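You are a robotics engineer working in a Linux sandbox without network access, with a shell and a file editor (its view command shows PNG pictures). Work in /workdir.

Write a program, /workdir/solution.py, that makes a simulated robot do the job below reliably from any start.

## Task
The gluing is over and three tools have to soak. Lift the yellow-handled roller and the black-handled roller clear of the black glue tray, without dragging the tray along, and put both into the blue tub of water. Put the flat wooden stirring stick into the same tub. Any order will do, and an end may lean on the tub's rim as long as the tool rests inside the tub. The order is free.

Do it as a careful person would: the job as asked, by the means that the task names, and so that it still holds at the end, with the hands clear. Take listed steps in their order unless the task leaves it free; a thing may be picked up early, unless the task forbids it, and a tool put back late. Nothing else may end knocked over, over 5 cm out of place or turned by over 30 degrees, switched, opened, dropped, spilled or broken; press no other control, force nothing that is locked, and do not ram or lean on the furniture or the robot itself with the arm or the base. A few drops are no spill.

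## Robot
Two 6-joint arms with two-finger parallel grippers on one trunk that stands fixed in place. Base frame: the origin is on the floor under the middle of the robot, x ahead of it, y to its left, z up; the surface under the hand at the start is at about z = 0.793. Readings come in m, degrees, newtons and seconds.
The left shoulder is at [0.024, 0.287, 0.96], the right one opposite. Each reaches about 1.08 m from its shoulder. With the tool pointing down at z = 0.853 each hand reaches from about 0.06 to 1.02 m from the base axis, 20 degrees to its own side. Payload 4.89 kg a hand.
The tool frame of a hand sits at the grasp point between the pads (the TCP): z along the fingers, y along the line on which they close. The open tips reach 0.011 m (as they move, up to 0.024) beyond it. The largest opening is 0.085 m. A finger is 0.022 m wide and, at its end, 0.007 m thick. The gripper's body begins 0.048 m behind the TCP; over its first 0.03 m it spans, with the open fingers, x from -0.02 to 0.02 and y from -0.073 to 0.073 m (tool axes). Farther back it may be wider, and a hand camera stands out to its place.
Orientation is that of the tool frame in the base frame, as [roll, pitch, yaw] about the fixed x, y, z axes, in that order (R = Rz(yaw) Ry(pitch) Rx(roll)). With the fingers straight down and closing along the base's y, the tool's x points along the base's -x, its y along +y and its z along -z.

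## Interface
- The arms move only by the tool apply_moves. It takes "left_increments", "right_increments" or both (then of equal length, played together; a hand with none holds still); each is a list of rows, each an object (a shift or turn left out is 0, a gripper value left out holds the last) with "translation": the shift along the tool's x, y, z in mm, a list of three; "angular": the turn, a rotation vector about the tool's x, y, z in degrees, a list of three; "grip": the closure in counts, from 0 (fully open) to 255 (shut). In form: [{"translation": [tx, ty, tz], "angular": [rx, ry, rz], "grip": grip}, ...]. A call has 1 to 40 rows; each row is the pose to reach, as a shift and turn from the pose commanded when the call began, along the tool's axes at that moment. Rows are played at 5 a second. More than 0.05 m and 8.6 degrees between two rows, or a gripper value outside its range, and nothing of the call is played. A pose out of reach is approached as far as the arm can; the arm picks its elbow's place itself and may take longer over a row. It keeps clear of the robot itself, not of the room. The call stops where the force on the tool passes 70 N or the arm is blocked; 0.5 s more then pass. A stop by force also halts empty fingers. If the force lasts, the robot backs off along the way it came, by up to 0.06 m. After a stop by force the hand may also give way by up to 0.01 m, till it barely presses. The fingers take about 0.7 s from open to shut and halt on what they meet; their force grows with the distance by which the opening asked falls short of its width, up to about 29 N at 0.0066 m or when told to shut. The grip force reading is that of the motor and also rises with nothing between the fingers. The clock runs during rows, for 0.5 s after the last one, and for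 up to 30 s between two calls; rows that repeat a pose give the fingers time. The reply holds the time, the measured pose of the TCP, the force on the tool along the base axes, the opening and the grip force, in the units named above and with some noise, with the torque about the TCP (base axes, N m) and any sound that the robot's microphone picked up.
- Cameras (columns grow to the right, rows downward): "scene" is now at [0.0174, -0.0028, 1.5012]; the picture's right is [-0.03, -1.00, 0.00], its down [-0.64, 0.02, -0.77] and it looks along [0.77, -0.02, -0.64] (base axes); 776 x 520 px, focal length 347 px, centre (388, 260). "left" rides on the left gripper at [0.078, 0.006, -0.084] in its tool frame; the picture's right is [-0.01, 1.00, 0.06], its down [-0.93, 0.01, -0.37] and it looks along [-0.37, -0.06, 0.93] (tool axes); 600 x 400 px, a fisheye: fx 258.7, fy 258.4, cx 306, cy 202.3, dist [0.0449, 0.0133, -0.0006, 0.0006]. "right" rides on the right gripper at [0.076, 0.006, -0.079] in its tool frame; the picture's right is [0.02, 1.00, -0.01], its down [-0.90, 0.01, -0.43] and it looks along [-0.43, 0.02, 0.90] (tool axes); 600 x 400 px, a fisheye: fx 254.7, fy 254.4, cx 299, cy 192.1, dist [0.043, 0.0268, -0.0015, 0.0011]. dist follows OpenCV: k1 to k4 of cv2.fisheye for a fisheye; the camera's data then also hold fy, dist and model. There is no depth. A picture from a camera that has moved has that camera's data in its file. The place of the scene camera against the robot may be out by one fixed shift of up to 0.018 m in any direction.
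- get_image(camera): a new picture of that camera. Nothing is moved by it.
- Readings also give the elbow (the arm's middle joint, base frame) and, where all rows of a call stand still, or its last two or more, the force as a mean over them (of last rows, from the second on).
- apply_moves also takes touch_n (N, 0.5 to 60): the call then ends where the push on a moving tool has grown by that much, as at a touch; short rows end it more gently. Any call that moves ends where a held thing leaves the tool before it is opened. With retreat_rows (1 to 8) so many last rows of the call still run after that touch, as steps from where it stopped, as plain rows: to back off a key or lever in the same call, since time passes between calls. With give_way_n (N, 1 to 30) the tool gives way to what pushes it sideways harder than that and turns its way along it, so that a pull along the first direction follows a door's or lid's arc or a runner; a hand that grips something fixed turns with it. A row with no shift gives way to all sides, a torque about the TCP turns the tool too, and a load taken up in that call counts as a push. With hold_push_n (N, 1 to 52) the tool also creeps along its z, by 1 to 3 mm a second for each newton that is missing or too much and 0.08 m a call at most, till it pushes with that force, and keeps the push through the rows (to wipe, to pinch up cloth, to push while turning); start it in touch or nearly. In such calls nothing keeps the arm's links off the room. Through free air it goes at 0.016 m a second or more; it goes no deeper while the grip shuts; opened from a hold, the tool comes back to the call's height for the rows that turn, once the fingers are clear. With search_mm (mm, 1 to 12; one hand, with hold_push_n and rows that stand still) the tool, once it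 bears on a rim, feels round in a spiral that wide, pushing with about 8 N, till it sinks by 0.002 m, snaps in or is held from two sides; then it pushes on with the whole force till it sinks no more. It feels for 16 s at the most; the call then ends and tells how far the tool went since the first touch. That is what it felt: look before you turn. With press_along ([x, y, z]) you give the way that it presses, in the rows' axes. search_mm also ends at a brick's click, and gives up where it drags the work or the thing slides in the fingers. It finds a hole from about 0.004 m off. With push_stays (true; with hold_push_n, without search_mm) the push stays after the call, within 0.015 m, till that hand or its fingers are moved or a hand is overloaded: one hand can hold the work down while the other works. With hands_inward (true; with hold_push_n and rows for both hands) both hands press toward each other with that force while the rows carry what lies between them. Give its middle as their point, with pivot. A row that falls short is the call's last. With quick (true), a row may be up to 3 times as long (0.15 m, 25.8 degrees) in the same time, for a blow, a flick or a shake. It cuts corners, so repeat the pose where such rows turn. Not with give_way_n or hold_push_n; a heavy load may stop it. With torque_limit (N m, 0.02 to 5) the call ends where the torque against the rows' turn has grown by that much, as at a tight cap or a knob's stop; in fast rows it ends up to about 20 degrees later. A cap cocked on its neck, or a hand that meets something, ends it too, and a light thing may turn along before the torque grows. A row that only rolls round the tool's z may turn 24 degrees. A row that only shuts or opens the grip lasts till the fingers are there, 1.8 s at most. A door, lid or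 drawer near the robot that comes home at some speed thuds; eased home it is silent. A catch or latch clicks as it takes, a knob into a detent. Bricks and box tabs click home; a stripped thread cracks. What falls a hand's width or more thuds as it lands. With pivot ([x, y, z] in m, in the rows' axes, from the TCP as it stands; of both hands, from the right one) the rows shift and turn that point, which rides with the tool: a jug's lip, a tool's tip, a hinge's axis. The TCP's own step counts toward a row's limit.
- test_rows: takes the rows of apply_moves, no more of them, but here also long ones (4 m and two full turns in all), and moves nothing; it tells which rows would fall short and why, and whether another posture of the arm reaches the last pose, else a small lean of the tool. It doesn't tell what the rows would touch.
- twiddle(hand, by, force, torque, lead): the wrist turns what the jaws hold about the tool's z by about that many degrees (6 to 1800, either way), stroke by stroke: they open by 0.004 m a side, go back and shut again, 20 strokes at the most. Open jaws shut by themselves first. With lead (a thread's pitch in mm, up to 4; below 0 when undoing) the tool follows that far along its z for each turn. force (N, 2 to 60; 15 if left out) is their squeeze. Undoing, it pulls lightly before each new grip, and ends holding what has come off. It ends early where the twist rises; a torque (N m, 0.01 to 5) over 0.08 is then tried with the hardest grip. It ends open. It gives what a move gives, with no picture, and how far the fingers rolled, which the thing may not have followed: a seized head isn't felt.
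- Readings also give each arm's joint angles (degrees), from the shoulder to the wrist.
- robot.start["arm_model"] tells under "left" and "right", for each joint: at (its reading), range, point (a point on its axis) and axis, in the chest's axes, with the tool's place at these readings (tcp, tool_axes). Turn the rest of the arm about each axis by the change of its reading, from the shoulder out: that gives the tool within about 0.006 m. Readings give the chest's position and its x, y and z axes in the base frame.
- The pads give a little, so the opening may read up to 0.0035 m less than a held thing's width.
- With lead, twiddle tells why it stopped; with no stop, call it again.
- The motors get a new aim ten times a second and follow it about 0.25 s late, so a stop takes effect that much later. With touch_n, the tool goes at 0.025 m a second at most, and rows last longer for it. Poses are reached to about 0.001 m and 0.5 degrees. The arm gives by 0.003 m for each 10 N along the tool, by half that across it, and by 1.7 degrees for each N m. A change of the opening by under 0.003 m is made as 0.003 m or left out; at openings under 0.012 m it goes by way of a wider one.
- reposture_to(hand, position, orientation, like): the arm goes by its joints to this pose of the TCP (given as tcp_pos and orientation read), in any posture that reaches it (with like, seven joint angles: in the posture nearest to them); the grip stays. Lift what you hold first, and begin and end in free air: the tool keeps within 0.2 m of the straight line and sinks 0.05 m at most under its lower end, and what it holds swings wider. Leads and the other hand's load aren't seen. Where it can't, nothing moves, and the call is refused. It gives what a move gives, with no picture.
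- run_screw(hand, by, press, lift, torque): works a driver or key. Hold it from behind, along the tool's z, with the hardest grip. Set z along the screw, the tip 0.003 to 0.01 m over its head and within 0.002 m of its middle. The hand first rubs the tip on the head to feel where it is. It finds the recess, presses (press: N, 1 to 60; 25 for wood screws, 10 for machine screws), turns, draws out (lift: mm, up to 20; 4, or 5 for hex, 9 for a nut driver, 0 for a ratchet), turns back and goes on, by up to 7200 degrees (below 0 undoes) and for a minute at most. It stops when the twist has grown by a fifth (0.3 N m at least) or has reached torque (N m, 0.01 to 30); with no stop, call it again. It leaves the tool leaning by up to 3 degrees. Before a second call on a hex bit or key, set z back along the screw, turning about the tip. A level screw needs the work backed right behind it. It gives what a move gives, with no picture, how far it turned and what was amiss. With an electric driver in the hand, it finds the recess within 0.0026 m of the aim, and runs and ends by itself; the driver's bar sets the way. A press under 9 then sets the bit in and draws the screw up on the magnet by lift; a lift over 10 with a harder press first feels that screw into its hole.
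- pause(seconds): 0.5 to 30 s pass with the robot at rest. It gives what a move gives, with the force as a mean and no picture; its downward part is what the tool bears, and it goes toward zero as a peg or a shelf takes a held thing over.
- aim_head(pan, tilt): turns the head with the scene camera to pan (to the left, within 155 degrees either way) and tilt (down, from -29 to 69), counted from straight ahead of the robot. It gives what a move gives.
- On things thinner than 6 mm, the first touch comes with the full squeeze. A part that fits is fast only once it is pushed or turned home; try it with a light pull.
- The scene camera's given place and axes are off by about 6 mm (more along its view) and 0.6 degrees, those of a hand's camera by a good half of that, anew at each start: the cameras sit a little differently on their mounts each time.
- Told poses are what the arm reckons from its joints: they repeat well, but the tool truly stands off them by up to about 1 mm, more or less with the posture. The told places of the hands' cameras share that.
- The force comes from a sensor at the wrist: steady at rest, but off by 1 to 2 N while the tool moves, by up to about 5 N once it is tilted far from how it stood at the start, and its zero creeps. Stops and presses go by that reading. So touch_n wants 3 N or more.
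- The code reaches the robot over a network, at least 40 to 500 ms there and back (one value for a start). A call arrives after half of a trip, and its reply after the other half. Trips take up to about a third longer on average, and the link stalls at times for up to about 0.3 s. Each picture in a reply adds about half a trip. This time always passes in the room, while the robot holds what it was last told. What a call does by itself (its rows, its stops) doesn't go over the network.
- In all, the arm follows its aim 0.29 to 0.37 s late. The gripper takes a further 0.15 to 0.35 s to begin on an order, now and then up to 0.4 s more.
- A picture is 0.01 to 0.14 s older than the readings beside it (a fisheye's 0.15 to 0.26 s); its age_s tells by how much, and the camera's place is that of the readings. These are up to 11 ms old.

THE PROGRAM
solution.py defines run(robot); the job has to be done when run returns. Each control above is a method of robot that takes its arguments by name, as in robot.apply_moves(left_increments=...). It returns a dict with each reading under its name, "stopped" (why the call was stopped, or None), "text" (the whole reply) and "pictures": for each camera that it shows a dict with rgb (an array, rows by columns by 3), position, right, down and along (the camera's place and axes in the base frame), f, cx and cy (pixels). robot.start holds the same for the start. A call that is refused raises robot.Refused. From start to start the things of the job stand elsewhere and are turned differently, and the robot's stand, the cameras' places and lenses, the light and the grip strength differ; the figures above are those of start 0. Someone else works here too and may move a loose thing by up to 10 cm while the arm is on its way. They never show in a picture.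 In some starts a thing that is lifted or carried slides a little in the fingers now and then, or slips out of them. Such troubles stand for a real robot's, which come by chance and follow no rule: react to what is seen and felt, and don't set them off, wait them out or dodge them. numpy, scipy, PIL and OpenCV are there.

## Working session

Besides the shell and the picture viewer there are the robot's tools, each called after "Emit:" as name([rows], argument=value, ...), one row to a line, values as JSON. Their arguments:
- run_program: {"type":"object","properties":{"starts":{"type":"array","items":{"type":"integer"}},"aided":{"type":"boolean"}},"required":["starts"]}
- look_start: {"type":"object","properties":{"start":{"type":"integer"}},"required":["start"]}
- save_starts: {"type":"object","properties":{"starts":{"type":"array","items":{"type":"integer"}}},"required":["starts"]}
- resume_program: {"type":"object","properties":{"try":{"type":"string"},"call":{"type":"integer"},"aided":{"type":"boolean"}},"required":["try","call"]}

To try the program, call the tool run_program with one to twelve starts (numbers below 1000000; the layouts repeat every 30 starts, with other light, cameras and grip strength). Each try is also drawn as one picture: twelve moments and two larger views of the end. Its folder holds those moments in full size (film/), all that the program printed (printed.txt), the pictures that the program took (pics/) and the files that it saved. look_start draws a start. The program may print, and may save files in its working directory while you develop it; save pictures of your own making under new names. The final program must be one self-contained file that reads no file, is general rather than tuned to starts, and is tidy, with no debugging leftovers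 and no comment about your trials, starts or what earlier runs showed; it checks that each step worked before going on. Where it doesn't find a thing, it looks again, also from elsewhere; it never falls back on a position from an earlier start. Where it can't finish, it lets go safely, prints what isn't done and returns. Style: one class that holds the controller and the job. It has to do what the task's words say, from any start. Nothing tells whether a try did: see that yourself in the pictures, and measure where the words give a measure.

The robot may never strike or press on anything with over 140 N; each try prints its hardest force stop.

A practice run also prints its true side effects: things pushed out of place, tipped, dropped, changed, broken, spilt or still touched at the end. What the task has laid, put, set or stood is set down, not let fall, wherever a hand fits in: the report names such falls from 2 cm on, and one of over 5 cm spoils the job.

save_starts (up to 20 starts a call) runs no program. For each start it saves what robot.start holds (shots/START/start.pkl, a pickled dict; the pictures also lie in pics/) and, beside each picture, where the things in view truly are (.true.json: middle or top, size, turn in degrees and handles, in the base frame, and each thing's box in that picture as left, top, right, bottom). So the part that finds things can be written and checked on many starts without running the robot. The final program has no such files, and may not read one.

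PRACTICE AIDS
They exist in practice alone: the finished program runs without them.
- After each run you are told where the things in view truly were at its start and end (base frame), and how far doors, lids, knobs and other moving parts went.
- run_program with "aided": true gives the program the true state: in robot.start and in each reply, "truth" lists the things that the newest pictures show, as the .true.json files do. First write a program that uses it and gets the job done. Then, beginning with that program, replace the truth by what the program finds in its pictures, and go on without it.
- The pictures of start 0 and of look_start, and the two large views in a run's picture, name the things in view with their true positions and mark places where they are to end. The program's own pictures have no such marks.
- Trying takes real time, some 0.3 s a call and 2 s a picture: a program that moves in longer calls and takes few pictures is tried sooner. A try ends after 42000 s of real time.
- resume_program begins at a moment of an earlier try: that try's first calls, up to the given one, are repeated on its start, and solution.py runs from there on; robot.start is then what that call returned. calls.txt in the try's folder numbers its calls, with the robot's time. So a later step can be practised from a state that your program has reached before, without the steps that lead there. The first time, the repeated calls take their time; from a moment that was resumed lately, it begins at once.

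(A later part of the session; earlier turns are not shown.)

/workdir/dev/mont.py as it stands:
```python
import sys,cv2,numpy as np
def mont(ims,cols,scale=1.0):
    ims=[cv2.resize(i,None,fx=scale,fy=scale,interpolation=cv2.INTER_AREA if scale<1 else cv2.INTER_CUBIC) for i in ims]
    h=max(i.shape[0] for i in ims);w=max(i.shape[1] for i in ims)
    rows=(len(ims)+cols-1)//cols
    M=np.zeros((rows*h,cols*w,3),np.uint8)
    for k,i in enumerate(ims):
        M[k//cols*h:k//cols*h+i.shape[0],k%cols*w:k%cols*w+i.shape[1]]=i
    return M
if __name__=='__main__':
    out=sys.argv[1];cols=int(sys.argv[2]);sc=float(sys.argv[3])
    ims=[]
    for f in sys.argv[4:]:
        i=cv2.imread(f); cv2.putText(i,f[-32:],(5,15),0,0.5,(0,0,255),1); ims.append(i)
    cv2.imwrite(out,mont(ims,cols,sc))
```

View /workdir/dev/m1.png

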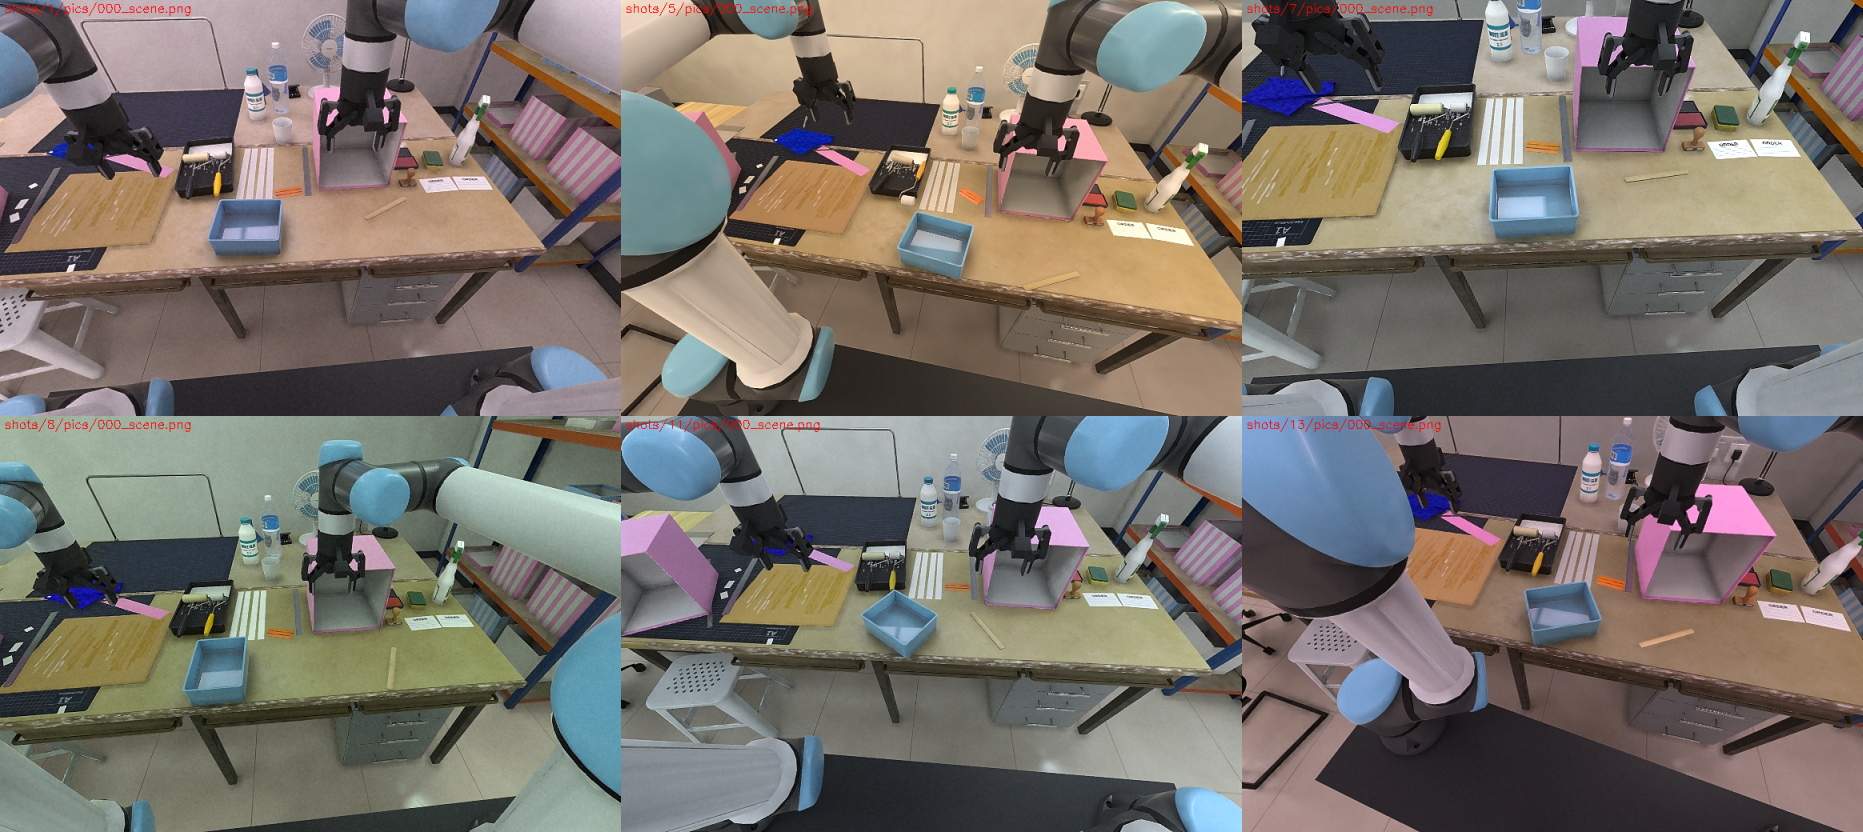

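View /workdir/dev/m2.png

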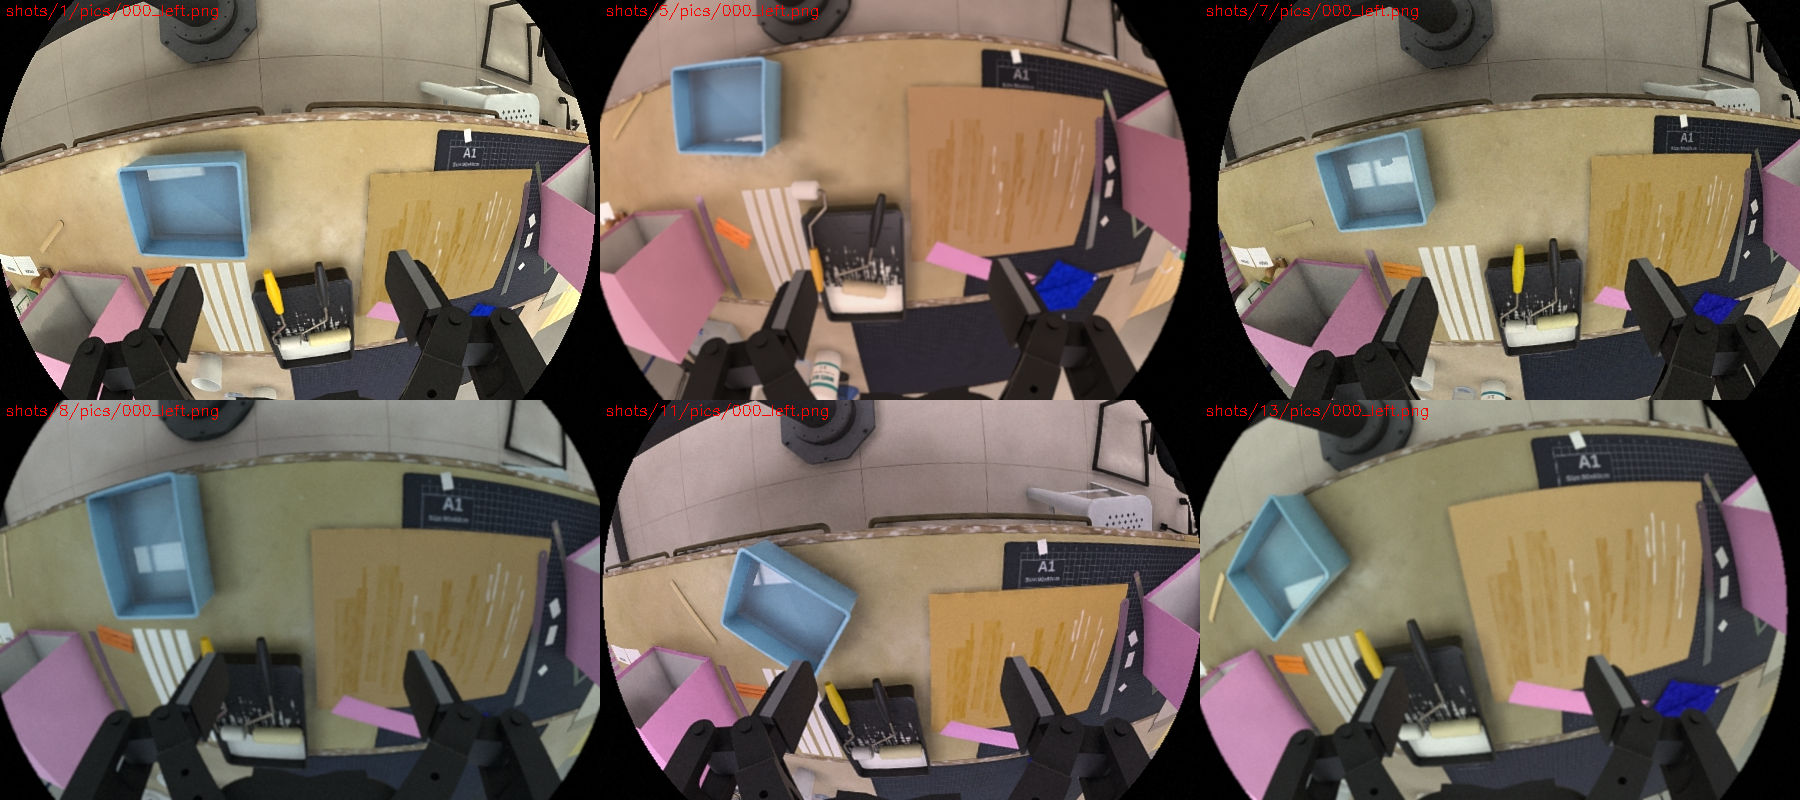

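```bash
cd /workdir && cat > dev/base.py <<'E'
import numpy as np, cv2, pickle, json
from scipy.spatial.transform import Rotation as Rot

def down(yaw, pitch=0.0):
    """fingers down; -x of tool points along heading yaw; pitch>0 lowers the heading"""
    return Rot.from_euler('z', yaw, degrees=True).as_matrix() @ Rot.from_euler('y', pitch, degrees=True).as_matrix() @ np.diag([-1.0, 1.0, -1.0])

class B:
    def __init__(s, robot):
        s.r = robot; s.st = robot.start; s.n = 0; s.truth = {}
        s.note(robot.start)
    def note(s, rep):
        if 'left_tcp_pos' in rep: s.st = rep
        t = rep.get('truth')
        if t:
            for o in (t['things'] if isinstance(t, dict) and 'things' in t else t):
                if isinstance(o, dict): s.truth[o['name']] = o
        return rep
    def pose(s, h):
        return np.array(s.st[h + '_tcp_pos']), Rot.from_euler('xyz', s.st[h + '_orientation'], degrees=True).as_matrix()
    def rows(s, h, p, R=None, grip=None, step=0.04, turn=8.0):
        p0, R0 = s.pose(h)
        R = R0 if R is None else R
        d = R0.T @ (np.asarray(p) - p0); rv = np.degrees(Rot.from_matrix(R0.T @ R).as_rotvec())
        n = int(max(1, np.ceil(np.linalg.norm(d) / step), np.ceil(np.linalg.norm(rv) / turn)))
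        n = min(n, 40)
        rows = [dict(translation=(d * 1000 * k / n).tolist(), angular=(rv * k / n).tolist()) for k in range(1, n + 1)]
        if grip is not None: rows[0]['grip'] = grip
        return rows
    def move(s, h, p, R=None, grip=None, step=0.04, turn=8.0, **kw):
        rep = s.note(s.r.apply_moves(**{h + '_increments': s.rows(h, p, R, grip, step, turn)}, **kw))
        print(h, 'aim', np.round(p, 4), 'at', rep[h + '_tcp_pos'], rep[h + '_orientation'], 'F', rep[h + '_contact_force'], 'T', rep[h + '_torque'], 'w', rep[h + '_grip_width'], rep[h+'_finger_force'], rep['stopped'], 't', rep['time_s'])
        return rep
    def grip(s, h, g, n=1):
        rep = s.note(s.r.apply_moves(**{h + '_increments': [dict(grip=g)] * n}))
        print(h, 'grip', g, 'at', rep[h + '_tcp_pos'], 'F', rep[h + '_contact_force'], 'w', rep[h + '_grip_width'], rep[h+'_finger_force'], rep['stopped'], 't', rep['time_s'])
        return rep
    def pic(s, cam, tag=''):
        rep = s.note(s.r.get_image(camera=cam))
        p = rep['pictures'][cam]
        pickle.dump(dict(pic=p, truth=dict(s.truth)), open(f'v_{s.n:02d}_{cam}_{tag}.pkl', 'wb')); s.n += 1
        return rep
E
cat dev/base.py > solution.py; cat >> solution.py <<'E'

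def run(robot):
    b = B(robot)
    print(type(robot.start['truth']), str(robot.start['truth'])[:300])
    print(list(b.truth))
    y = b.truth['yellow glue roller']; k = b.truth['black glue roller']; st = b.truth['stirring stick']; tub = b.truth['rinsing tub']
    c = (np.array(y['centre']) + np.array(k['centre'])) / 2
    rep = b.move('left', c + [-0.02, 0, 0.2], down(0, 0)); print(rep.keys(), rep['pictures'].keys()); print(rep['text'])
    rep = b.pic('left'); print(rep.keys(), rep['text'])
    b.move('left', c + [0.03, 0, 0.13], down(0, 20)); b.pic('left')
    b.move('left', c + [0.03, 0.08, 0.13], down(0, 20)); b.pic('left')
    b.move('left', c + [-0.06, 0.0, 0.06], down(0, 0)); b.pic('left')
    b.move('left', c + [0, 0.08, 0.08], down(-90, -20)); b.pic('left')
    b.move('left', c + [-0.1, 0.08, 0.2], down(0, 0))
    t = np.array(tub['centre'])
    b.move('right', np.array(st['centre']) + [-0.1, 0, 0.3], down(0, 0)); b.pic('right')
    b.move('right', np.array(st['centre']) + [-0.03, 0, 0.12], down(0, 0)); b.pic('right')
    b.move('left', t + [0.03, 0, 0.2], down(0, 10)); b.pic('left')
    b.move('left', t + [0.03, 0, 0.1], down(0, 10)); b.pic('left')
    b.pic('scene')
    for g in [50,100,150,180,200,220,255,0]:
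        b.grip('left', g)
        if g in (150,255): b.pic('left')
    for n,o in b.truth.items(): print(o)
E
```

```text
(no output)
```

Emit:
run_program(starts=[3], aided=true)

```text
start 3: the program ran to its end; ended at 34 s after 30 calls; force stops 0; side effects: none; picture: runs/002_start3/film.png
truly, at the start (base frame, m): yellow glue roller middle [0.799, 0.196, 0.85], turned -90.0 degrees; rinsing tub middle [0.532, 0.105, 0.837], turned 55.0 degrees; black glue roller middle [0.8, 0.29, 0.85], turned -90.0 degrees; stirring stick middle [0.588, -0.261, 0.799], turned -96.0 degrees
truly, at the end (base frame, m): yellow glue roller middle [0.799, 0.196, 0.85], turned -90.0 degrees; rinsing tub middle [0.532, 0.105, 0.837], turned 55.0 degrees; black glue roller middle [0.8, 0.29, 0.85], turned -90.0 degrees; stirring stick middle [0.588, -0.261, 0.799], turned -96.0 degrees; stationery drawer middle [0.595, -0.033, 0.699], slid to 0.0 (shut 0.0, open 0.3); orange squeegee middle [0.77, -0.053, 0.8], turned -68.0 degrees; rubber stamp middle [0.734, -0.507, 0.836], turned -91.0 degrees; paper strip middle [0.861, 0.096, 0.798], its own corners [[0.696, 0.085, 0.797], [1.026, 0.083, 0.798], [1.026, 0.108, 0.797], [0.696, 0.11, 0.797]], 100% lying open; paper strip middle [0.861, 0.13, 0.798], its own corners [[0.696, 0.121, 0.798], [1.026, 0.115, 0.798], [1.027, 0.14, 0.798], [0.697, 0.146, 0.797]], 100% lying open; paper strip middle [0.86, 0.058, 0.798], its own corners [[0.695, 0.049, 0.798], [1.025, 0.043, 0.797], [1.026, 0.068, 0.797], [0.696, 0.074, 0.798]], 100% lying open; paper strip middle [0.86, 0.024, 0.798], its own corners [[0.695, 0.013, 0.797], [1.025, 0.011, 0.798], [1.025, 0.036, 0.798], [0.695, 0.038, 0.798]],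 100% lying open; glue tray middle [0.898, 0.258, 0.82], turned -90.0 degrees; plain gift box middle [0.881, -0.287, 0.933], turned -95.0 degrees; steel spacing ruler middle [0.863, -0.125, 0.798], turned -1.0 degrees; ribbon drawer middle [0.589, -0.545, 0.699], slid to 0.0 (shut 0.0, open 0.3); roller nap middle [0.919, 0.206, 0.846], turned to -1.5 degrees (shut 0.0, open 360.0)
truly, parts that move: roller nap turns from 0 (shut) to 360 (open) degrees: -1.5 at the start, -1.5 to -1.5 on the way, -1.5 at the end; roller nap turns from 0 (shut) to 360 (open) degrees: -1.6 at the start, -1.6 to -1.6 on the way, -1.6 at the end; tool drawer slides from 0 (shut) to 300 (open) mm: 0 at the start, 0 to 0 on the way, 0 at the end; stationery drawer slides from 0 (shut) to 300 (open) mm: 0 at the start, 0 to 0 on the way, 0 at the end; ribbon drawer slides from 0 (shut) to 300 (open) mm: 0 at the start, 0 to 0 on the way, 0 at the end; roller nap turns from 0 (shut) to 360 (open) degrees: -1.5 at the start, -1.5 to -1.5 on the way, -1.5 at the end
'name': 'paper strip', 'centre': [0.86, 0.024, 0.798], 'corners': [[1.025, 0.011, 0.798], [1.025, 0.036, 0.798], [0.695, 0.038, 0.798], [0.695, 0.013, 0.797]], 'top_z': 0.798, 'own_corners': [[0.695, 0.013, 0.797], [1.025, 0.011, 0.798], [1.025, 0.036, 0.798], [0.695, 0.038, 0.798]], 'lies_open': 1.0}
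{'name': 'orange squeegee', 'centre': [0.77, -0.053, 0.8], 'size': [0.1, 0.048, 0.006], 'yaw': -68.0, 'tilt': 0, 'foot_top_z': [0.797, 0.804]}
{'name': 'cardboard glue board', 'centre': [0.713, 0.61, 0.802], 'size': [0.447, 0.374, 0.003], 'yaw': -91.0, 'tilt': 0, 'foot_top_z': [0.8, 0.803]}
{'name': 'covering paper', 'centre': [0.954, 0.58, 0.801], 'corners': [[1.06, 0.72, 0.801], [1.009, 0.747, 0.8], [0.847, 0.44, 0.804], [0.899, 0.413, 0.803]], 'top_z': 0.804, 'own_corners': [[1.009, 0.747, 0.8], [0.847, 0.44, 0.804], [0.899, 0.413, 0.803], [1.06, 0.72, 0.801]], 'lies_open': 1.0}
{'name': 'glue mixing cup', 'centre': [1.081, -0.044, 0.845], 'size': [0.088, 0.086, 0.095], 'yaw': -101.0, 'tilt': 0, 'foot_top_z': [0.797, 0.893]}
{'name': 'steel spacing ruler', 'centre': [0.863, -0.125, 0.798], 'size': [0.318, 0.024, 0.001], 'yaw': -1.0, 'tilt': 0, 'foot_top_z': [0.797, 0.798]}
{'name': 'tool drawer', 'centre': [0.602, 0.53, 0.699], 'handles': [[0.412, 0.532, 0.709]], 'moves': 'slides', 'axis': [-1.0, 0.01, 0.0], 'now': 0.0, 'shut_open': [0.0, 0.3]}
{'name': 'stationery drawer', 'centre': [0.595, -0.033, 0.699], 'handles': [[0.405, -0.031, 0.709]], 'moves': 'slides', 'axis': [-1.0, 0.01, 0.0], 'now': 0.0, 'shut_open': [0.0, 0.3]}
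{'name': 'short steel ruler', 'centre': [1.026, 0.687, 0.801], 'size': [0.142, 0.012, 0.001], 'yaw': -75.0, 'tilt': 0, 'foot_top_z': [0.801, 0.802]}
{'name': 'paper scrap', 'centre': [0.456, 0.598, 0.801], 'corners': [[0.47, 0.592, 0.801], [0.466, 0.609, 0.8], [0.441, 0.603, 0.8], [0.445, 0.587, 0.8]], 'top_z': 0.801, 'own_corners': [[0.466, 0.609, 0.8], [0.441, 0.603, 0.8], [0.445, 0.587, 0.8], [0.47, 0.592, 0.801]], 'lies_open': 1.0}
{'name': 'rubber stamp', 'centre': [0.734, -0.507, 0.836], 'size': [0.062, 0.032, 0.078], 'yaw': -91.0, 'tilt': 0, 'foot_top_z': [0.797, 0.875], 'handles': [[0.734, -0.507, 0.858]]}
{'name': 'plain gift box', 'centre': [0.881, -0.287, 0.933], 'size': [0.272, 0.268, 0.272], 'yaw': -95.0, 'tilt': 0, 'foot_top_z': [0.797, 1.069]}
{'name': 'ribbon drawer', 'centre': [0.589, -0.545, 0.699], 'handles': [[0.399, -0.543, 0.709]], 'moves': 'slides', 'axis': [-1.0, 0.01, 0.0], 'now': 0.0, 'shut_open': [0.0, 0.3]}
```

```bash
cd /workdir/runs/002_start3 && ls . pics | head -70 | tr '\n' ' ' && head -c 6500 printed.txt; python3 ../../dev/mont.py ../../dev/m1.png 3 1 $(ls pics/*left.png | sed -n 1,9p)
```

```text
.: calls.txt film film.png pics printed.txt solution.py v_00_left_.pkl v_01_left_.pkl v_02_left_.pkl v_03_left_.pkl v_04_left_.pkl v_05_right_.pkl v_06_right_.pkl v_07_left_.pkl v_08_left_.pkl v_09_scene_.pkl v_10_left_.pkl v_11_left_.pkl  pics: 000_left.json 000_left.png 000_right.json 000_right.png 000_scene.json 000_scene.png 002_left.json 002_left.png 004_left.json 004_left.png 007_left.json 007_left.png 009_left.json 009_left.png 012_left.json 012_left.png 015_right.json 015_right.png 018_right.json 018_right.png 020_left.json 020_left.png 023_left.json 023_left.png 024_scene.json 024_scene.png 028_left.json 028_left.png 034_left.json 034_left.png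 <class 'list'> [{'name': 'yellow glue roller', 'centre': [0.799, 0.196, 0.85], 'size': [0.062, 0.247, 0.018], 'yaw': -90.0, 'tilt': 2, 'foot_top_z': [0.837, 0.863]}, {'name': 'rinsing tub', 'centre': [0.532, 0.105, 0.837], 'size': [0.2, 0.16, 0.08], 'yaw': 55.0, 'tilt': 0, 'foot_top_z': [0.797, 0.877]}, {'name': '
['yellow glue roller', 'rinsing tub', 'black glue roller', 'stirring stick']
left aim [0.7795 0.243  1.05  ] at [0.7794, 0.2428, 1.0502] [180.0, -0.1, 180.0] F [-0.2, -0.3, 0.5] T [0.03, -0.04, -0.01] w 0.0851 0.3 None t 2.1
dict_keys(['stopped', 'text', 'time_s', 'left_tcp_pos', 'left_orientation', 'left_contact_force', 'left_torque', 'left_grip_width', 'left_finger_force', 'left_joint angles', 'left_elbow', 'right_tcp_pos', 'right_orientation', 'right_contact_force', 'right_torque', 'right_grip_width', 'right_finger_force', 'right_joint angles', 'right_elbow', "left joints allow a turn about the tool's z of", 'chest position', 'chest axes', 'head pan, tilt', 'truth', 'pictures']) dict_keys([])
time_s: 2.1
left_tcp_pos: [0.7794, 0.2428, 1.0502]
left_orientation: [180.0, -0.1, 180.0]
left_contact_force: [-0.2, -0.3, 0.5]
left_torque: [0.03, -0.04, -0.01]
left_grip_width: 0.0851
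left_finger_force: 0.3
left_joint angles: [3.4, 34.0, 0.0, 58.9, 92.8, 90.0, 3.4]
left_elbow: [0.297, 0.399, 1.312]
right_tcp_pos: [0.4592, -0.1191, 1.1828]
right_orientation: [180.0, 0.1, 180.0]
right_contact_force: [-0.1, -0.7, 0.1]
right_torque: [0.1, -0.01, 0.0]
right_grip_width: 0.0851
right_finger_force: 0.1
right_joint angles: [21.5, -1.1, 0.0, 85.3, 84.2, 90.0, 21.5]
right_elbow: [0.05, -0.4169, 1.385]
left joints allow a turn about the tool's z of: [170.0, -170.0]
chest position: [-0.0001, -0.0003, 0.96]
chest axes: [[1.0, -0.0001, 0.0002], [0.0001, 1.0, 0.0001], [-0.0002, -0.0001, 1.0]]
head pan, tilt: [-9.1, 50.7]
dict_keys(['stopped', 'text', 'taken', 'truth', 'pictures']) taken
left aim [0.8295 0.243  0.98  ] at [0.8299, 0.2431, 0.9806] [-179.9, -19.6, 180.0] F [-1.3, -0.5, 1.6] T [0.06, -0.22, -0.02] w 0.0851 0.0 None t 3.6
left aim [0.8295 0.323  0.98  ] at [0.8296, 0.3221, 0.9793] [180.0, -20.2, -180.0] F [-1.0, -0.8, 1.2] T [0.1, -0.2, -0.04] w 0.0851 0.0 None t 5.7
left aim [0.7395 0.243  0.91  ] at [0.7396, 0.2436, 0.9099] [-179.8, -0.2, -179.9] F [0.0, 0.0, 0.7] T [0.0, 0.0, -0.01] w 0.0851 0.0 None t 8.2
left aim [0.7995 0.323  0.93  ] at [0.7997, 0.3232, 0.9308] [179.7, 19.8, 90.0] F [-1.0, -0.3, 0.7] T [0.04, -0.16, 0.05] w 0.0851 0.0 None t 11.4
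left aim [0.6995 0.323  1.05  ] at [0.6994, 0.3233, 1.0501] [-180.0, 0.0, 179.9] F [-0.1, 0.4, -0.2] T [-0.03, -0.01, 0.0] w 0.0851 0.0 None t 14.7
right aim [ 0.488 -0.261  1.099] at [0.4881, -0.261, 1.0984] [179.8, 0.0, -180.0] F [-0.1, -0.7, 0.4] T [0.09, 0.01, 0.02] w 0.0851 0.1 None t 16.4
right aim [ 0.558 -0.261  0.919] at [0.558, -0.2612, 0.9194] [180.0, -0.1, -180.0] F [-0.5, 1.8, -0.1] T [-0.25, -0.07, 0.01] w 0.0851 0.0 None t 18.2
left aim [0.562 0.105 1.037] at [0.5608, 0.1049, 1.0368] [179.7, -10.1, 179.9] F [0.0, 0.1, 0.5] T [0.0, 0.0, 0.0] w 0.0851 0.0 None t 20.5
left aim [0.562 0.105 0.937] at [0.5625, 0.1048, 0.9367] [-179.6, -10.1, -179.7] F [-0.5, 0.0, 0.9] T [0.0, -0.09, 0.0] w 0.0851 0.1 None t 21.9
left grip 50 at [0.5625, 0.105, 0.9368] F [-0.5, 0.0, 0.8] w 0.0683 0.0 None t 23.7
left grip 100 at [0.5625, 0.105, 0.9368] F [-0.7, -0.2, 0.6] w 0.0524 0.4 None t 25.0
left grip 150 at [0.5625, 0.105, 0.9369] F [-0.6, -0.1, 0.7] w 0.0353 0.2 None t 26.5
left grip 180 at [0.5625, 0.105, 0.9368] F [-0.9, -0.2, 0.9] w 0.0252 0.2 None t 28.4
left grip 200 at [0.5625, 0.105, 0.9369] F [-0.3, -0.3, 0.9] w 0.0185 0.4 None t 29.5
left grip 220 at [0.5625, 0.105, 0.9368] F [-0.6, 0.2, 0.7] w 0.0112 0.1 None t 30.8
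left grip 255 at [0.5625, 0.105, 0.9369] F [-0.6, -0.3, 0.7] w 0.0 66.0 None t 31.9
left grip 0 at [0.5625, 0.105, 0.9369] F [-0.4, 0.0, 1.1] w 0.0851 0.0 None t 33.9
{'name': 'yellow glue roller', 'centre': [0.799, 0.196, 0.85], 'size': [0.062, 0.247, 0.018], 'yaw': -90.0, 'tilt': 2, 'foot_top_z': [0.837, 0.863]}
{'name': 'rinsing tub', 'centre': [0.532, 0.105, 0.837], 'size': [0.2, 0.16, 0.08], 'yaw': 55.0, 'tilt': 0, 'foot_top_z': [0.797, 0.877]}
{'name': 'black glue roller', 'centre': [0.8, 0.29, 0.85], 'size': [0.112, 0.247, 0.018], 'yaw': -90.0, 'tilt': 2, 'foot_top_z': [0.837, 0.863]}
{'name': 'stirring stick', 'centre': [0.588, -0.261, 0.799], 'size': [0.19, 0.018, 0.004], 'yaw': -96.0, 'tilt': 0, 'foot_top_z': [0.797, 0.801]}
{'name': 'glue tray', 'centre': [0.898, 0.258, 0.82], 'size': [0.2, 0.32, 0.046], 'yaw': -90.0, 'tilt': 0, 'foot_top_z': [0.797, 0.843]}
{'name': 'roller nap', 'centre': [0.919, 0.206, 0.846], 'moves': 'turns', 'axis': [-0.01, -1.0, 0.0], 'pivot': [0.919, 0.206, 0.846], 'now': -1.5, 'shut_open': [0.0, 360.0]}
{'name': 'paper strip', 'centre': [0.86, 0.024, 0.798], 'corners': [[1.025, 0.011, 0.798], [1.025, 0.036, 0.798], [0.695, 0.038, 0.798], [0.695, 0.013, 0.797]], 'top_z': 0.798, 'own_corners': [[0.695, 0.013, 0.797], [1.025, 0.011, 0.798], [1.025, 0.036, 0.798], [0.695, 0.038, 0.798]], 'lies_open': 1.0}
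{'name': 'orange squeegee', 'centre': [0.77, -0.053, 0.8], 'size': [0.1, 0.048, 0.006], 'yaw': -68.0, 'tilt': 0, 'foot_top_z': [0.797, 0.804]}
{'name': 'cardboard glue board', 'centre': [0.713, 0.61, 0.802], 'size': [0.447, 0.374, 0.003], 'yaw': -91.0, 'tilt': 0, 'foot_top_z': [0.8, 0.803]}
{'name': 'covering paper', 'centre': [0.954, 0.58, 0.801], 'corners': [[1.06, 0.72, 0.801], [1.009, 0.747, 0.8], [0.847, 0.44, 0.804], [0.899, 0.413, 0.803]], 'top_z': 0.804, 'own_corners': [[1.009, 0.747, 0.8], [0.847, 0.44, 0.804], [0.899, 0.413, 0.803], [1.06, 0.72, 0.801]], 'lies_open': 1.0}
{'name': 'glue mixing cup', 'centre': [1.081, -0.044, 0.845], 'size': [0.088, 0.086, 0.095], 'yaw': -101.0, 'tilt': 0, 'foot_top_z': [0.797, 0.893]}
{'name': 'steel spacing ruler', 'centre': [0.863, -0.125, 0.798], 'size': [0.318, 0.024, 0.001], 'yaw': -1.0, 'tilt': 0, 'foot_top_z': [0.797, 0.798]}
{'name': 'tool drawer', 'centre': [0.602, 0.53, 0.699], 'handles': [[0.412, 0.532, 0.709]], 'moves': 'slides', 'axis': [-1.0, 0.01, 0.0], 'now': 0.0, 'shut_open': [0.0, 0.3]}
{'name': 'stationery drawer', 'centre': [0.595, -0.033, 0.699], 'handles': [[0.405, -0.031, 0.709]], 'moves': 'slides', 'axis': [-1.0, 0.01, 0.0], 'now': 0.0, 'shut_open': [0.0, 0.3]}
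{'name': 'short steel ruler', 'centre': [1.026, 0.687, 0.801], 'size': [0.142, 0.012, 0.001], 'yaw': -75.0, 'tilt': 0, 'foot_top_z': [0.801, 0.802]}
{
```

View /workdir/dev/m1.png

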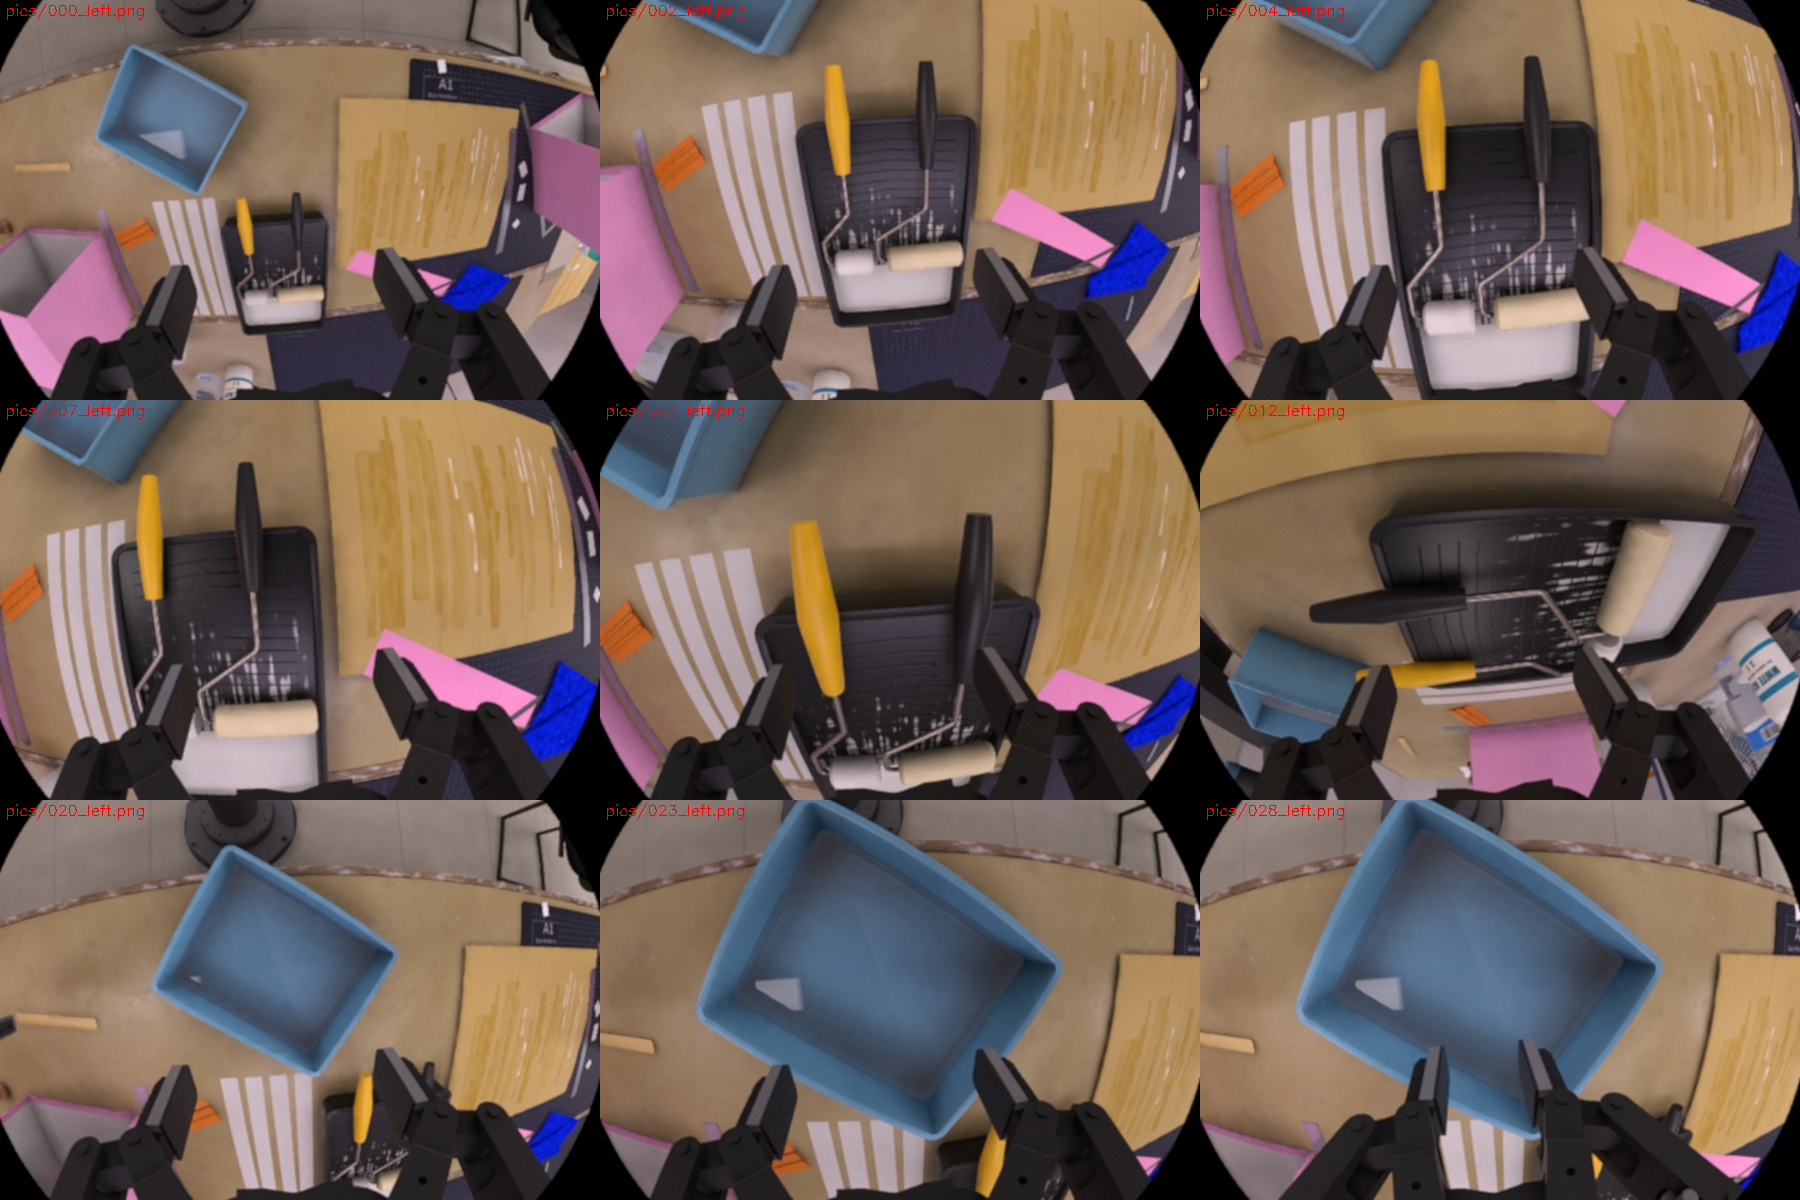

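```bash
cd /workdir && cat > dev/geo.py <<'E'
import numpy as np, cv2, pickle, json, glob, os
from mont import mont
def load(f):
    if f.endswith('.pkl'): return pickle.load(open(f,'rb'))['pic']
    p=json.load(open(f[:-4]+'.json'))
    p={k:(np.array(v) if isinstance(v,list) else v) for k,v in p.items()}
    p['rgb']=cv2.imread(f)[:,:,::-1].copy(); return p
def project(p,X):
    d=np.asarray(X,float)-p['position']
    x,y,z=d@p['right'],d@p['down'],d@p['along']
    if p.get('model')=='fisheye':
        r=np.hypot(x,y)+1e-12; th=np.arctan2(r,z); k=p['dist']; t2=th*th
        s=th*(1+t2*(k[0]+t2*(k[1]+t2*(k[2]+t2*k[3]))))/r
    else: s=1/np.maximum(z,1e-6)
    return np.stack([p['cx']+p['f']*x*s,p['cy']+p.get('fy',p['f'])*y*s],-1)
def ortho(p,c,z,half=(0.2,0.2),res=0.0005,yaw=0):
    # image up = +u (heading yaw), image left = +v
    u=np.arange(half[0],-half[0],-res); v=np.arange(half[1],-half[1],-res)
    U,V=np.meshgrid(u,v,indexing='ij'); a=np.radians(yaw)
    X=np.stack([c[0]+U*np.cos(a)-V*np.sin(a),c[1]+U*np.sin(a)+V*np.cos(a),np.full_like(U,z)],-1)
    m=project(p,X).astype(np.float32)
    return cv2.remap(p['rgb'],m[...,0],m[...,1],cv2.INTER_CUBIC)[:,:,::-1].copy()
def grid(im,half,res,step=0.02):
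    im=im.copy()
    for k in range(-20,21):
        r=int(round((half[0]-k*step)/res)); c=int(round((half[1]-k*step)/res))
        if 0<=r<im.shape[0]: im[r,::4]=(0,255,0); cv2.putText(im,str(int(k*step*1000)),(0,r),0,0.4,(0,0,255))
        if 0<=c<im.shape[1]: im[::4,c]=(0,255,0); cv2.putText(im,str(int(k*step*1000)),(c,12),0,0.4,(0,0,255))
    return im
E
cd dev && python3 -c "
from geo import *
ims=[]
h=(0.16,0.13);r=0.00033
for f,z in [('004_left',0.852),('007_left',0.848)]:
    p=load(f'../runs/002_start3/pics/{f}.png')
    ims.append(grid(ortho(p,(0.8,0.25),z,h,r),h,r))
cv2.imwrite('m1.png',mont(ims,2))
ims=[]
h=(0.12,0.1);r=0.0004
for f,z in [('020_left',0.877),('020_left',0.804)]:
    p=load(f'../runs/002_start3/pics/{f}.png')
    ims.append(grid(ortho(p,(0.532,0.105),z,h,r,55),h,r))
p=load(f'../runs/002_start3/pics/018_right.png')
ims.append(grid(ortho(p,(0.588,-0.261),0.801,h,r,-96),h,r))
cv2.imwrite('m2.png',mont(ims,3))
"
```

```text
(no output)
```

View /workdir/dev/m1.png

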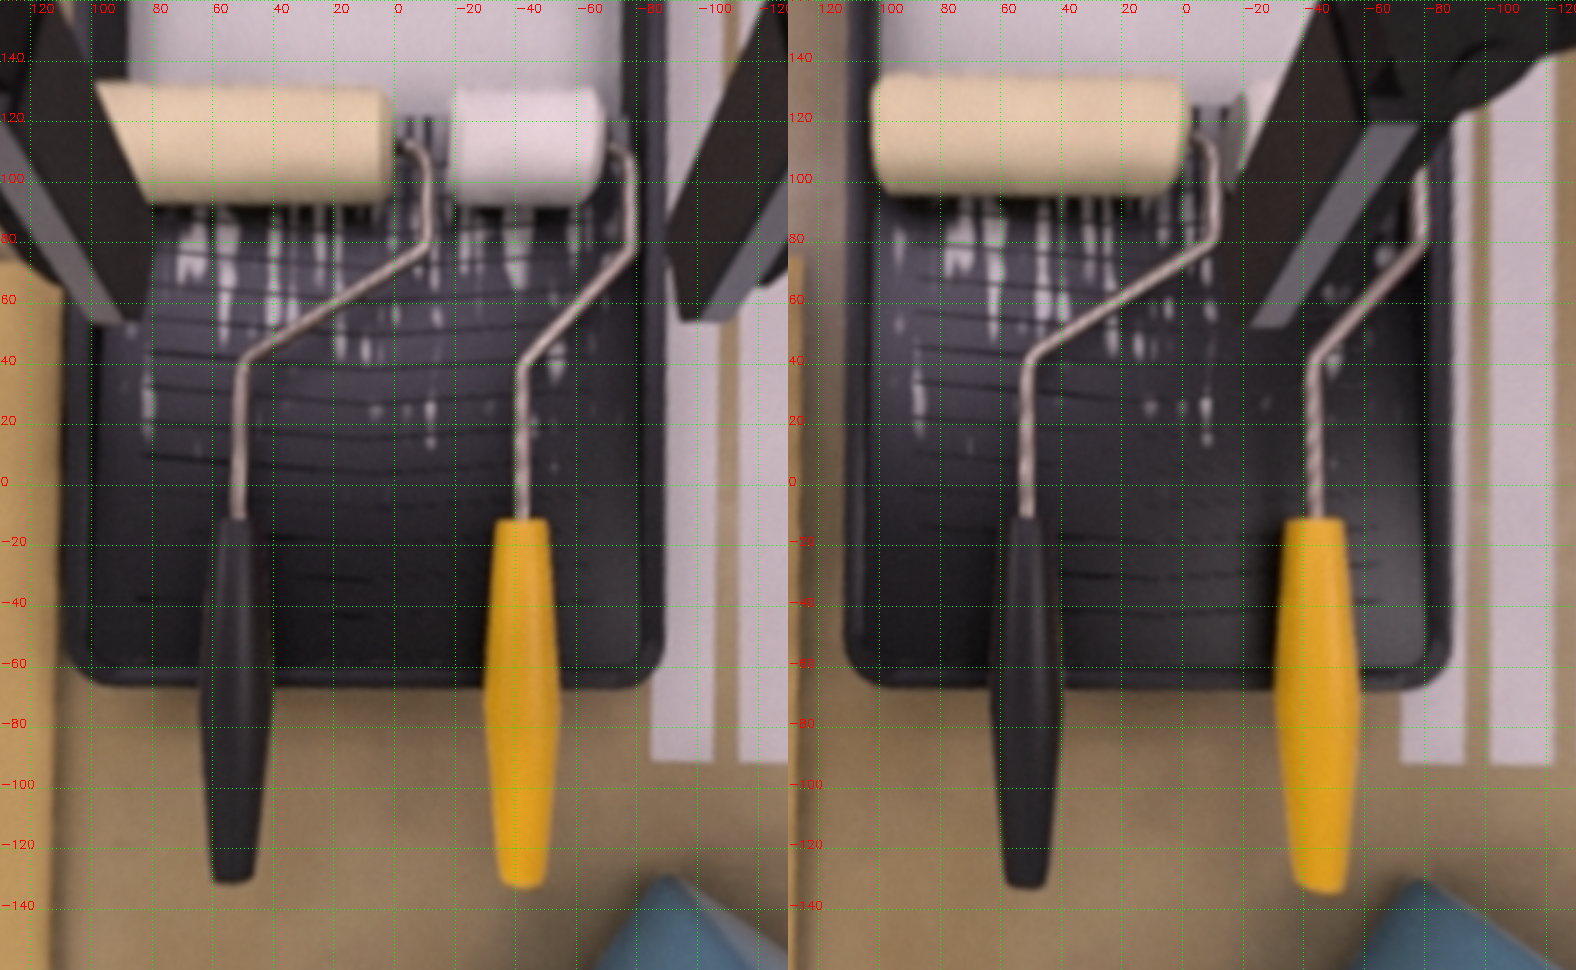

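View /workdir/dev/m2.png

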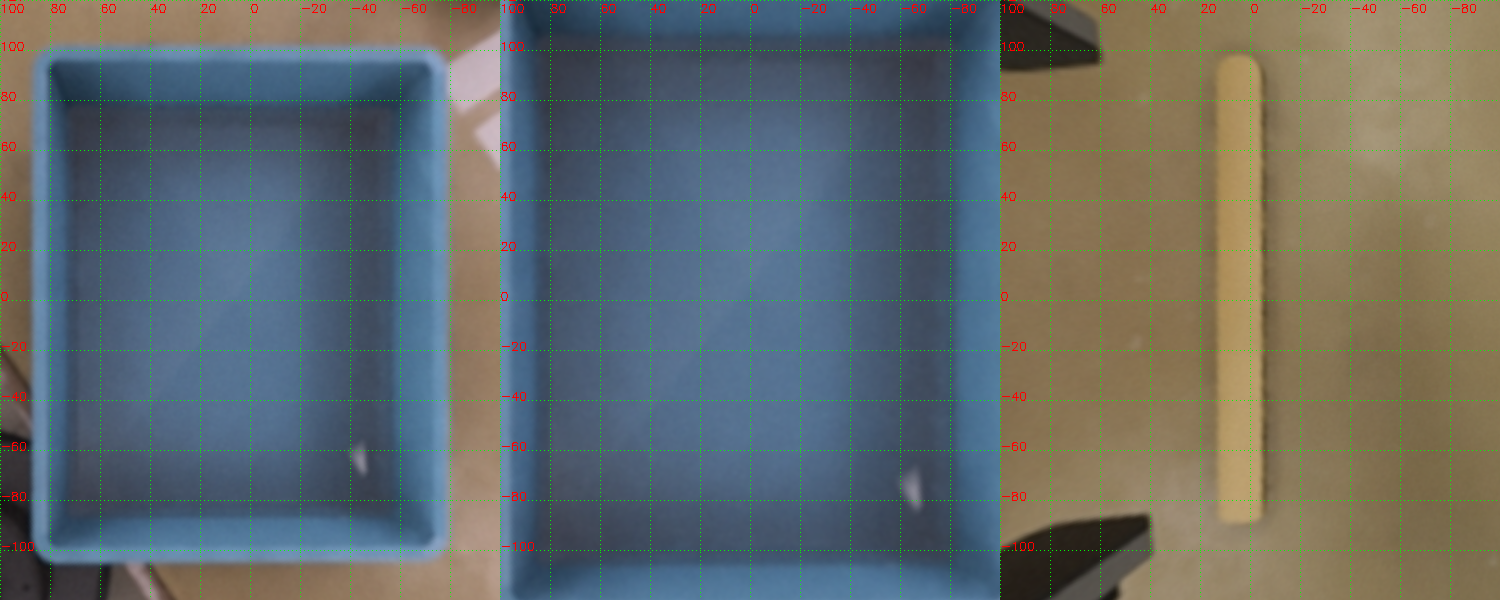

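```bash
cd /workdir && cat dev/base.py > solution.py; cat >> solution.py <<'E'

def cnt(w): return int(np.clip((0.0853 - w) / 0.0853 * 255, 0, 255))
def hv(a): return np.array([np.cos(np.radians(a)), np.sin(np.radians(a)), 0.0])
Z = np.array([0, 0, 1.0])
def wrap(a, m=360): return (a + m / 2) % m - m / 2
def run(robot):
    b = B(robot)
    def T(*names):
        for n in names:
            o = b.truth.get(n)
            if o: print('      ', n, o['centre'], o.get('yaw'), o.get('tilt'), o.get('foot_top_z'))
    st = b.truth['stirring stick']; tub = b.truth['rinsing tub']
    z0 = tub['foot_top_z'][0]; tc = np.array(tub['centre']); tc[2] = z0
    c = np.array(st['centre']); c[2] = z0; a = wrap(st['yaw'], 180)
    b.move('left', [0.55, 0.5, 1.1], down(0))
    b.move('right', c + Z * 0.15, down(a), cnt(0.04))
    b.move('right', c + Z * 0.035, down(a))
    b.move('right', c + Z * 0.0, down(a), touch_n=4, step=0.002)
    p, R = b.pose('right'); print('touch at', p[2] - z0)
    b.move('right', p + Z * 0.0035, down(a))
    b.grip('right', 255); b.pic('right'); T('stirring stick')
    b.move('right', c + Z * 0.13, down(a)); b.pic('right'); T('stirring stick')
    a2 = min([wrap(tub['yaw'] + s * 35, 180) for s in (1, -1)], key=abs)
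    b.move('right', tc + Z * 0.13, down(a2)); b.pic('right'); T('stirring stick')
    b.move('right', tc + Z * 0.045, down(a2), step=0.02)
    b.move('right', tc + Z * 0.0, down(a2), touch_n=4, step=0.002)
    p, R = b.pose('right'); print('touch at', p[2] - z0); b.pic('right'); T('stirring stick')
    b.move('right', p + Z * 0.003, down(a2))
    b.grip('right', cnt(0.035))
    b.move('right', tc + Z * 0.15, down(a2)); b.pic('right'); T('stirring stick')
    b.move('right', [0.5, -0.3, 1.05], down(90, -20))
    for name, off, u, side, flip in (('black glue roller', 0.0085, -0.015, 0.018, 0), ('yellow glue roller', 0.0085, -0.015, 0.04, 180)):
        o = b.truth[name]; a = wrap(o['yaw'] + 90)
        mid = np.array(o['centre']) + hv(a + 90) * off - hv(a) * 0.0635 + Z * 0.002
        g = mid + hv(a) * u + Z * 0.005
        b.move('left', g + Z * 0.13, down(a), cnt(0.055))
        b.move('left', g, down(a), step=0.02); b.pic('left')
        b.grip('left', 255); T(name, 'glue tray')
        for dz in (0.003, 0.006, 0.01, 0.02, 0.04, 0.08):
            b.move('left', g + Z * dz, down(a), step=0.005); T(name, 'glue tray')
        rep = b.note(robot.pause(seconds=1)); print(rep['left_contact_force'], rep['left_torque'])
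        b.pic('left'); b.pic('scene'); T(name, 'glue tray')
        a2 = wrap(wrap(tub['yaw'], 180) + flip)
        pitch = 24
        nap = tc + hv(a2) * 0.066 + hv(a2 + 90) * side + Z * 0.024
        L = 0.185 - u
        R = down(a2, pitch - 2)
        tcp = nap - R @ np.array([-L, 0, 0.005 + L * np.sin(np.radians(2))])
        b.move('left', [tcp[0], tcp[1], z0 + 0.19], R); T(name)
        b.move('left', tcp + Z * 0.02, R, step=0.02); b.pic('left'); T(name)
        b.move('left', tcp - Z * 0.03, R, step=0.002, touch_n=3); b.pic('right'); T(name, 'rinsing tub')
        b.grip('left', cnt(0.05)); T(name)
        p, R = b.pose('left')
        b.move('left', p - R[:, 2] * 0.1, R); b.pic('left'); b.pic('right'); T(name, 'rinsing tub')
    b.pic('scene')
E
```

```text
(no output)
```

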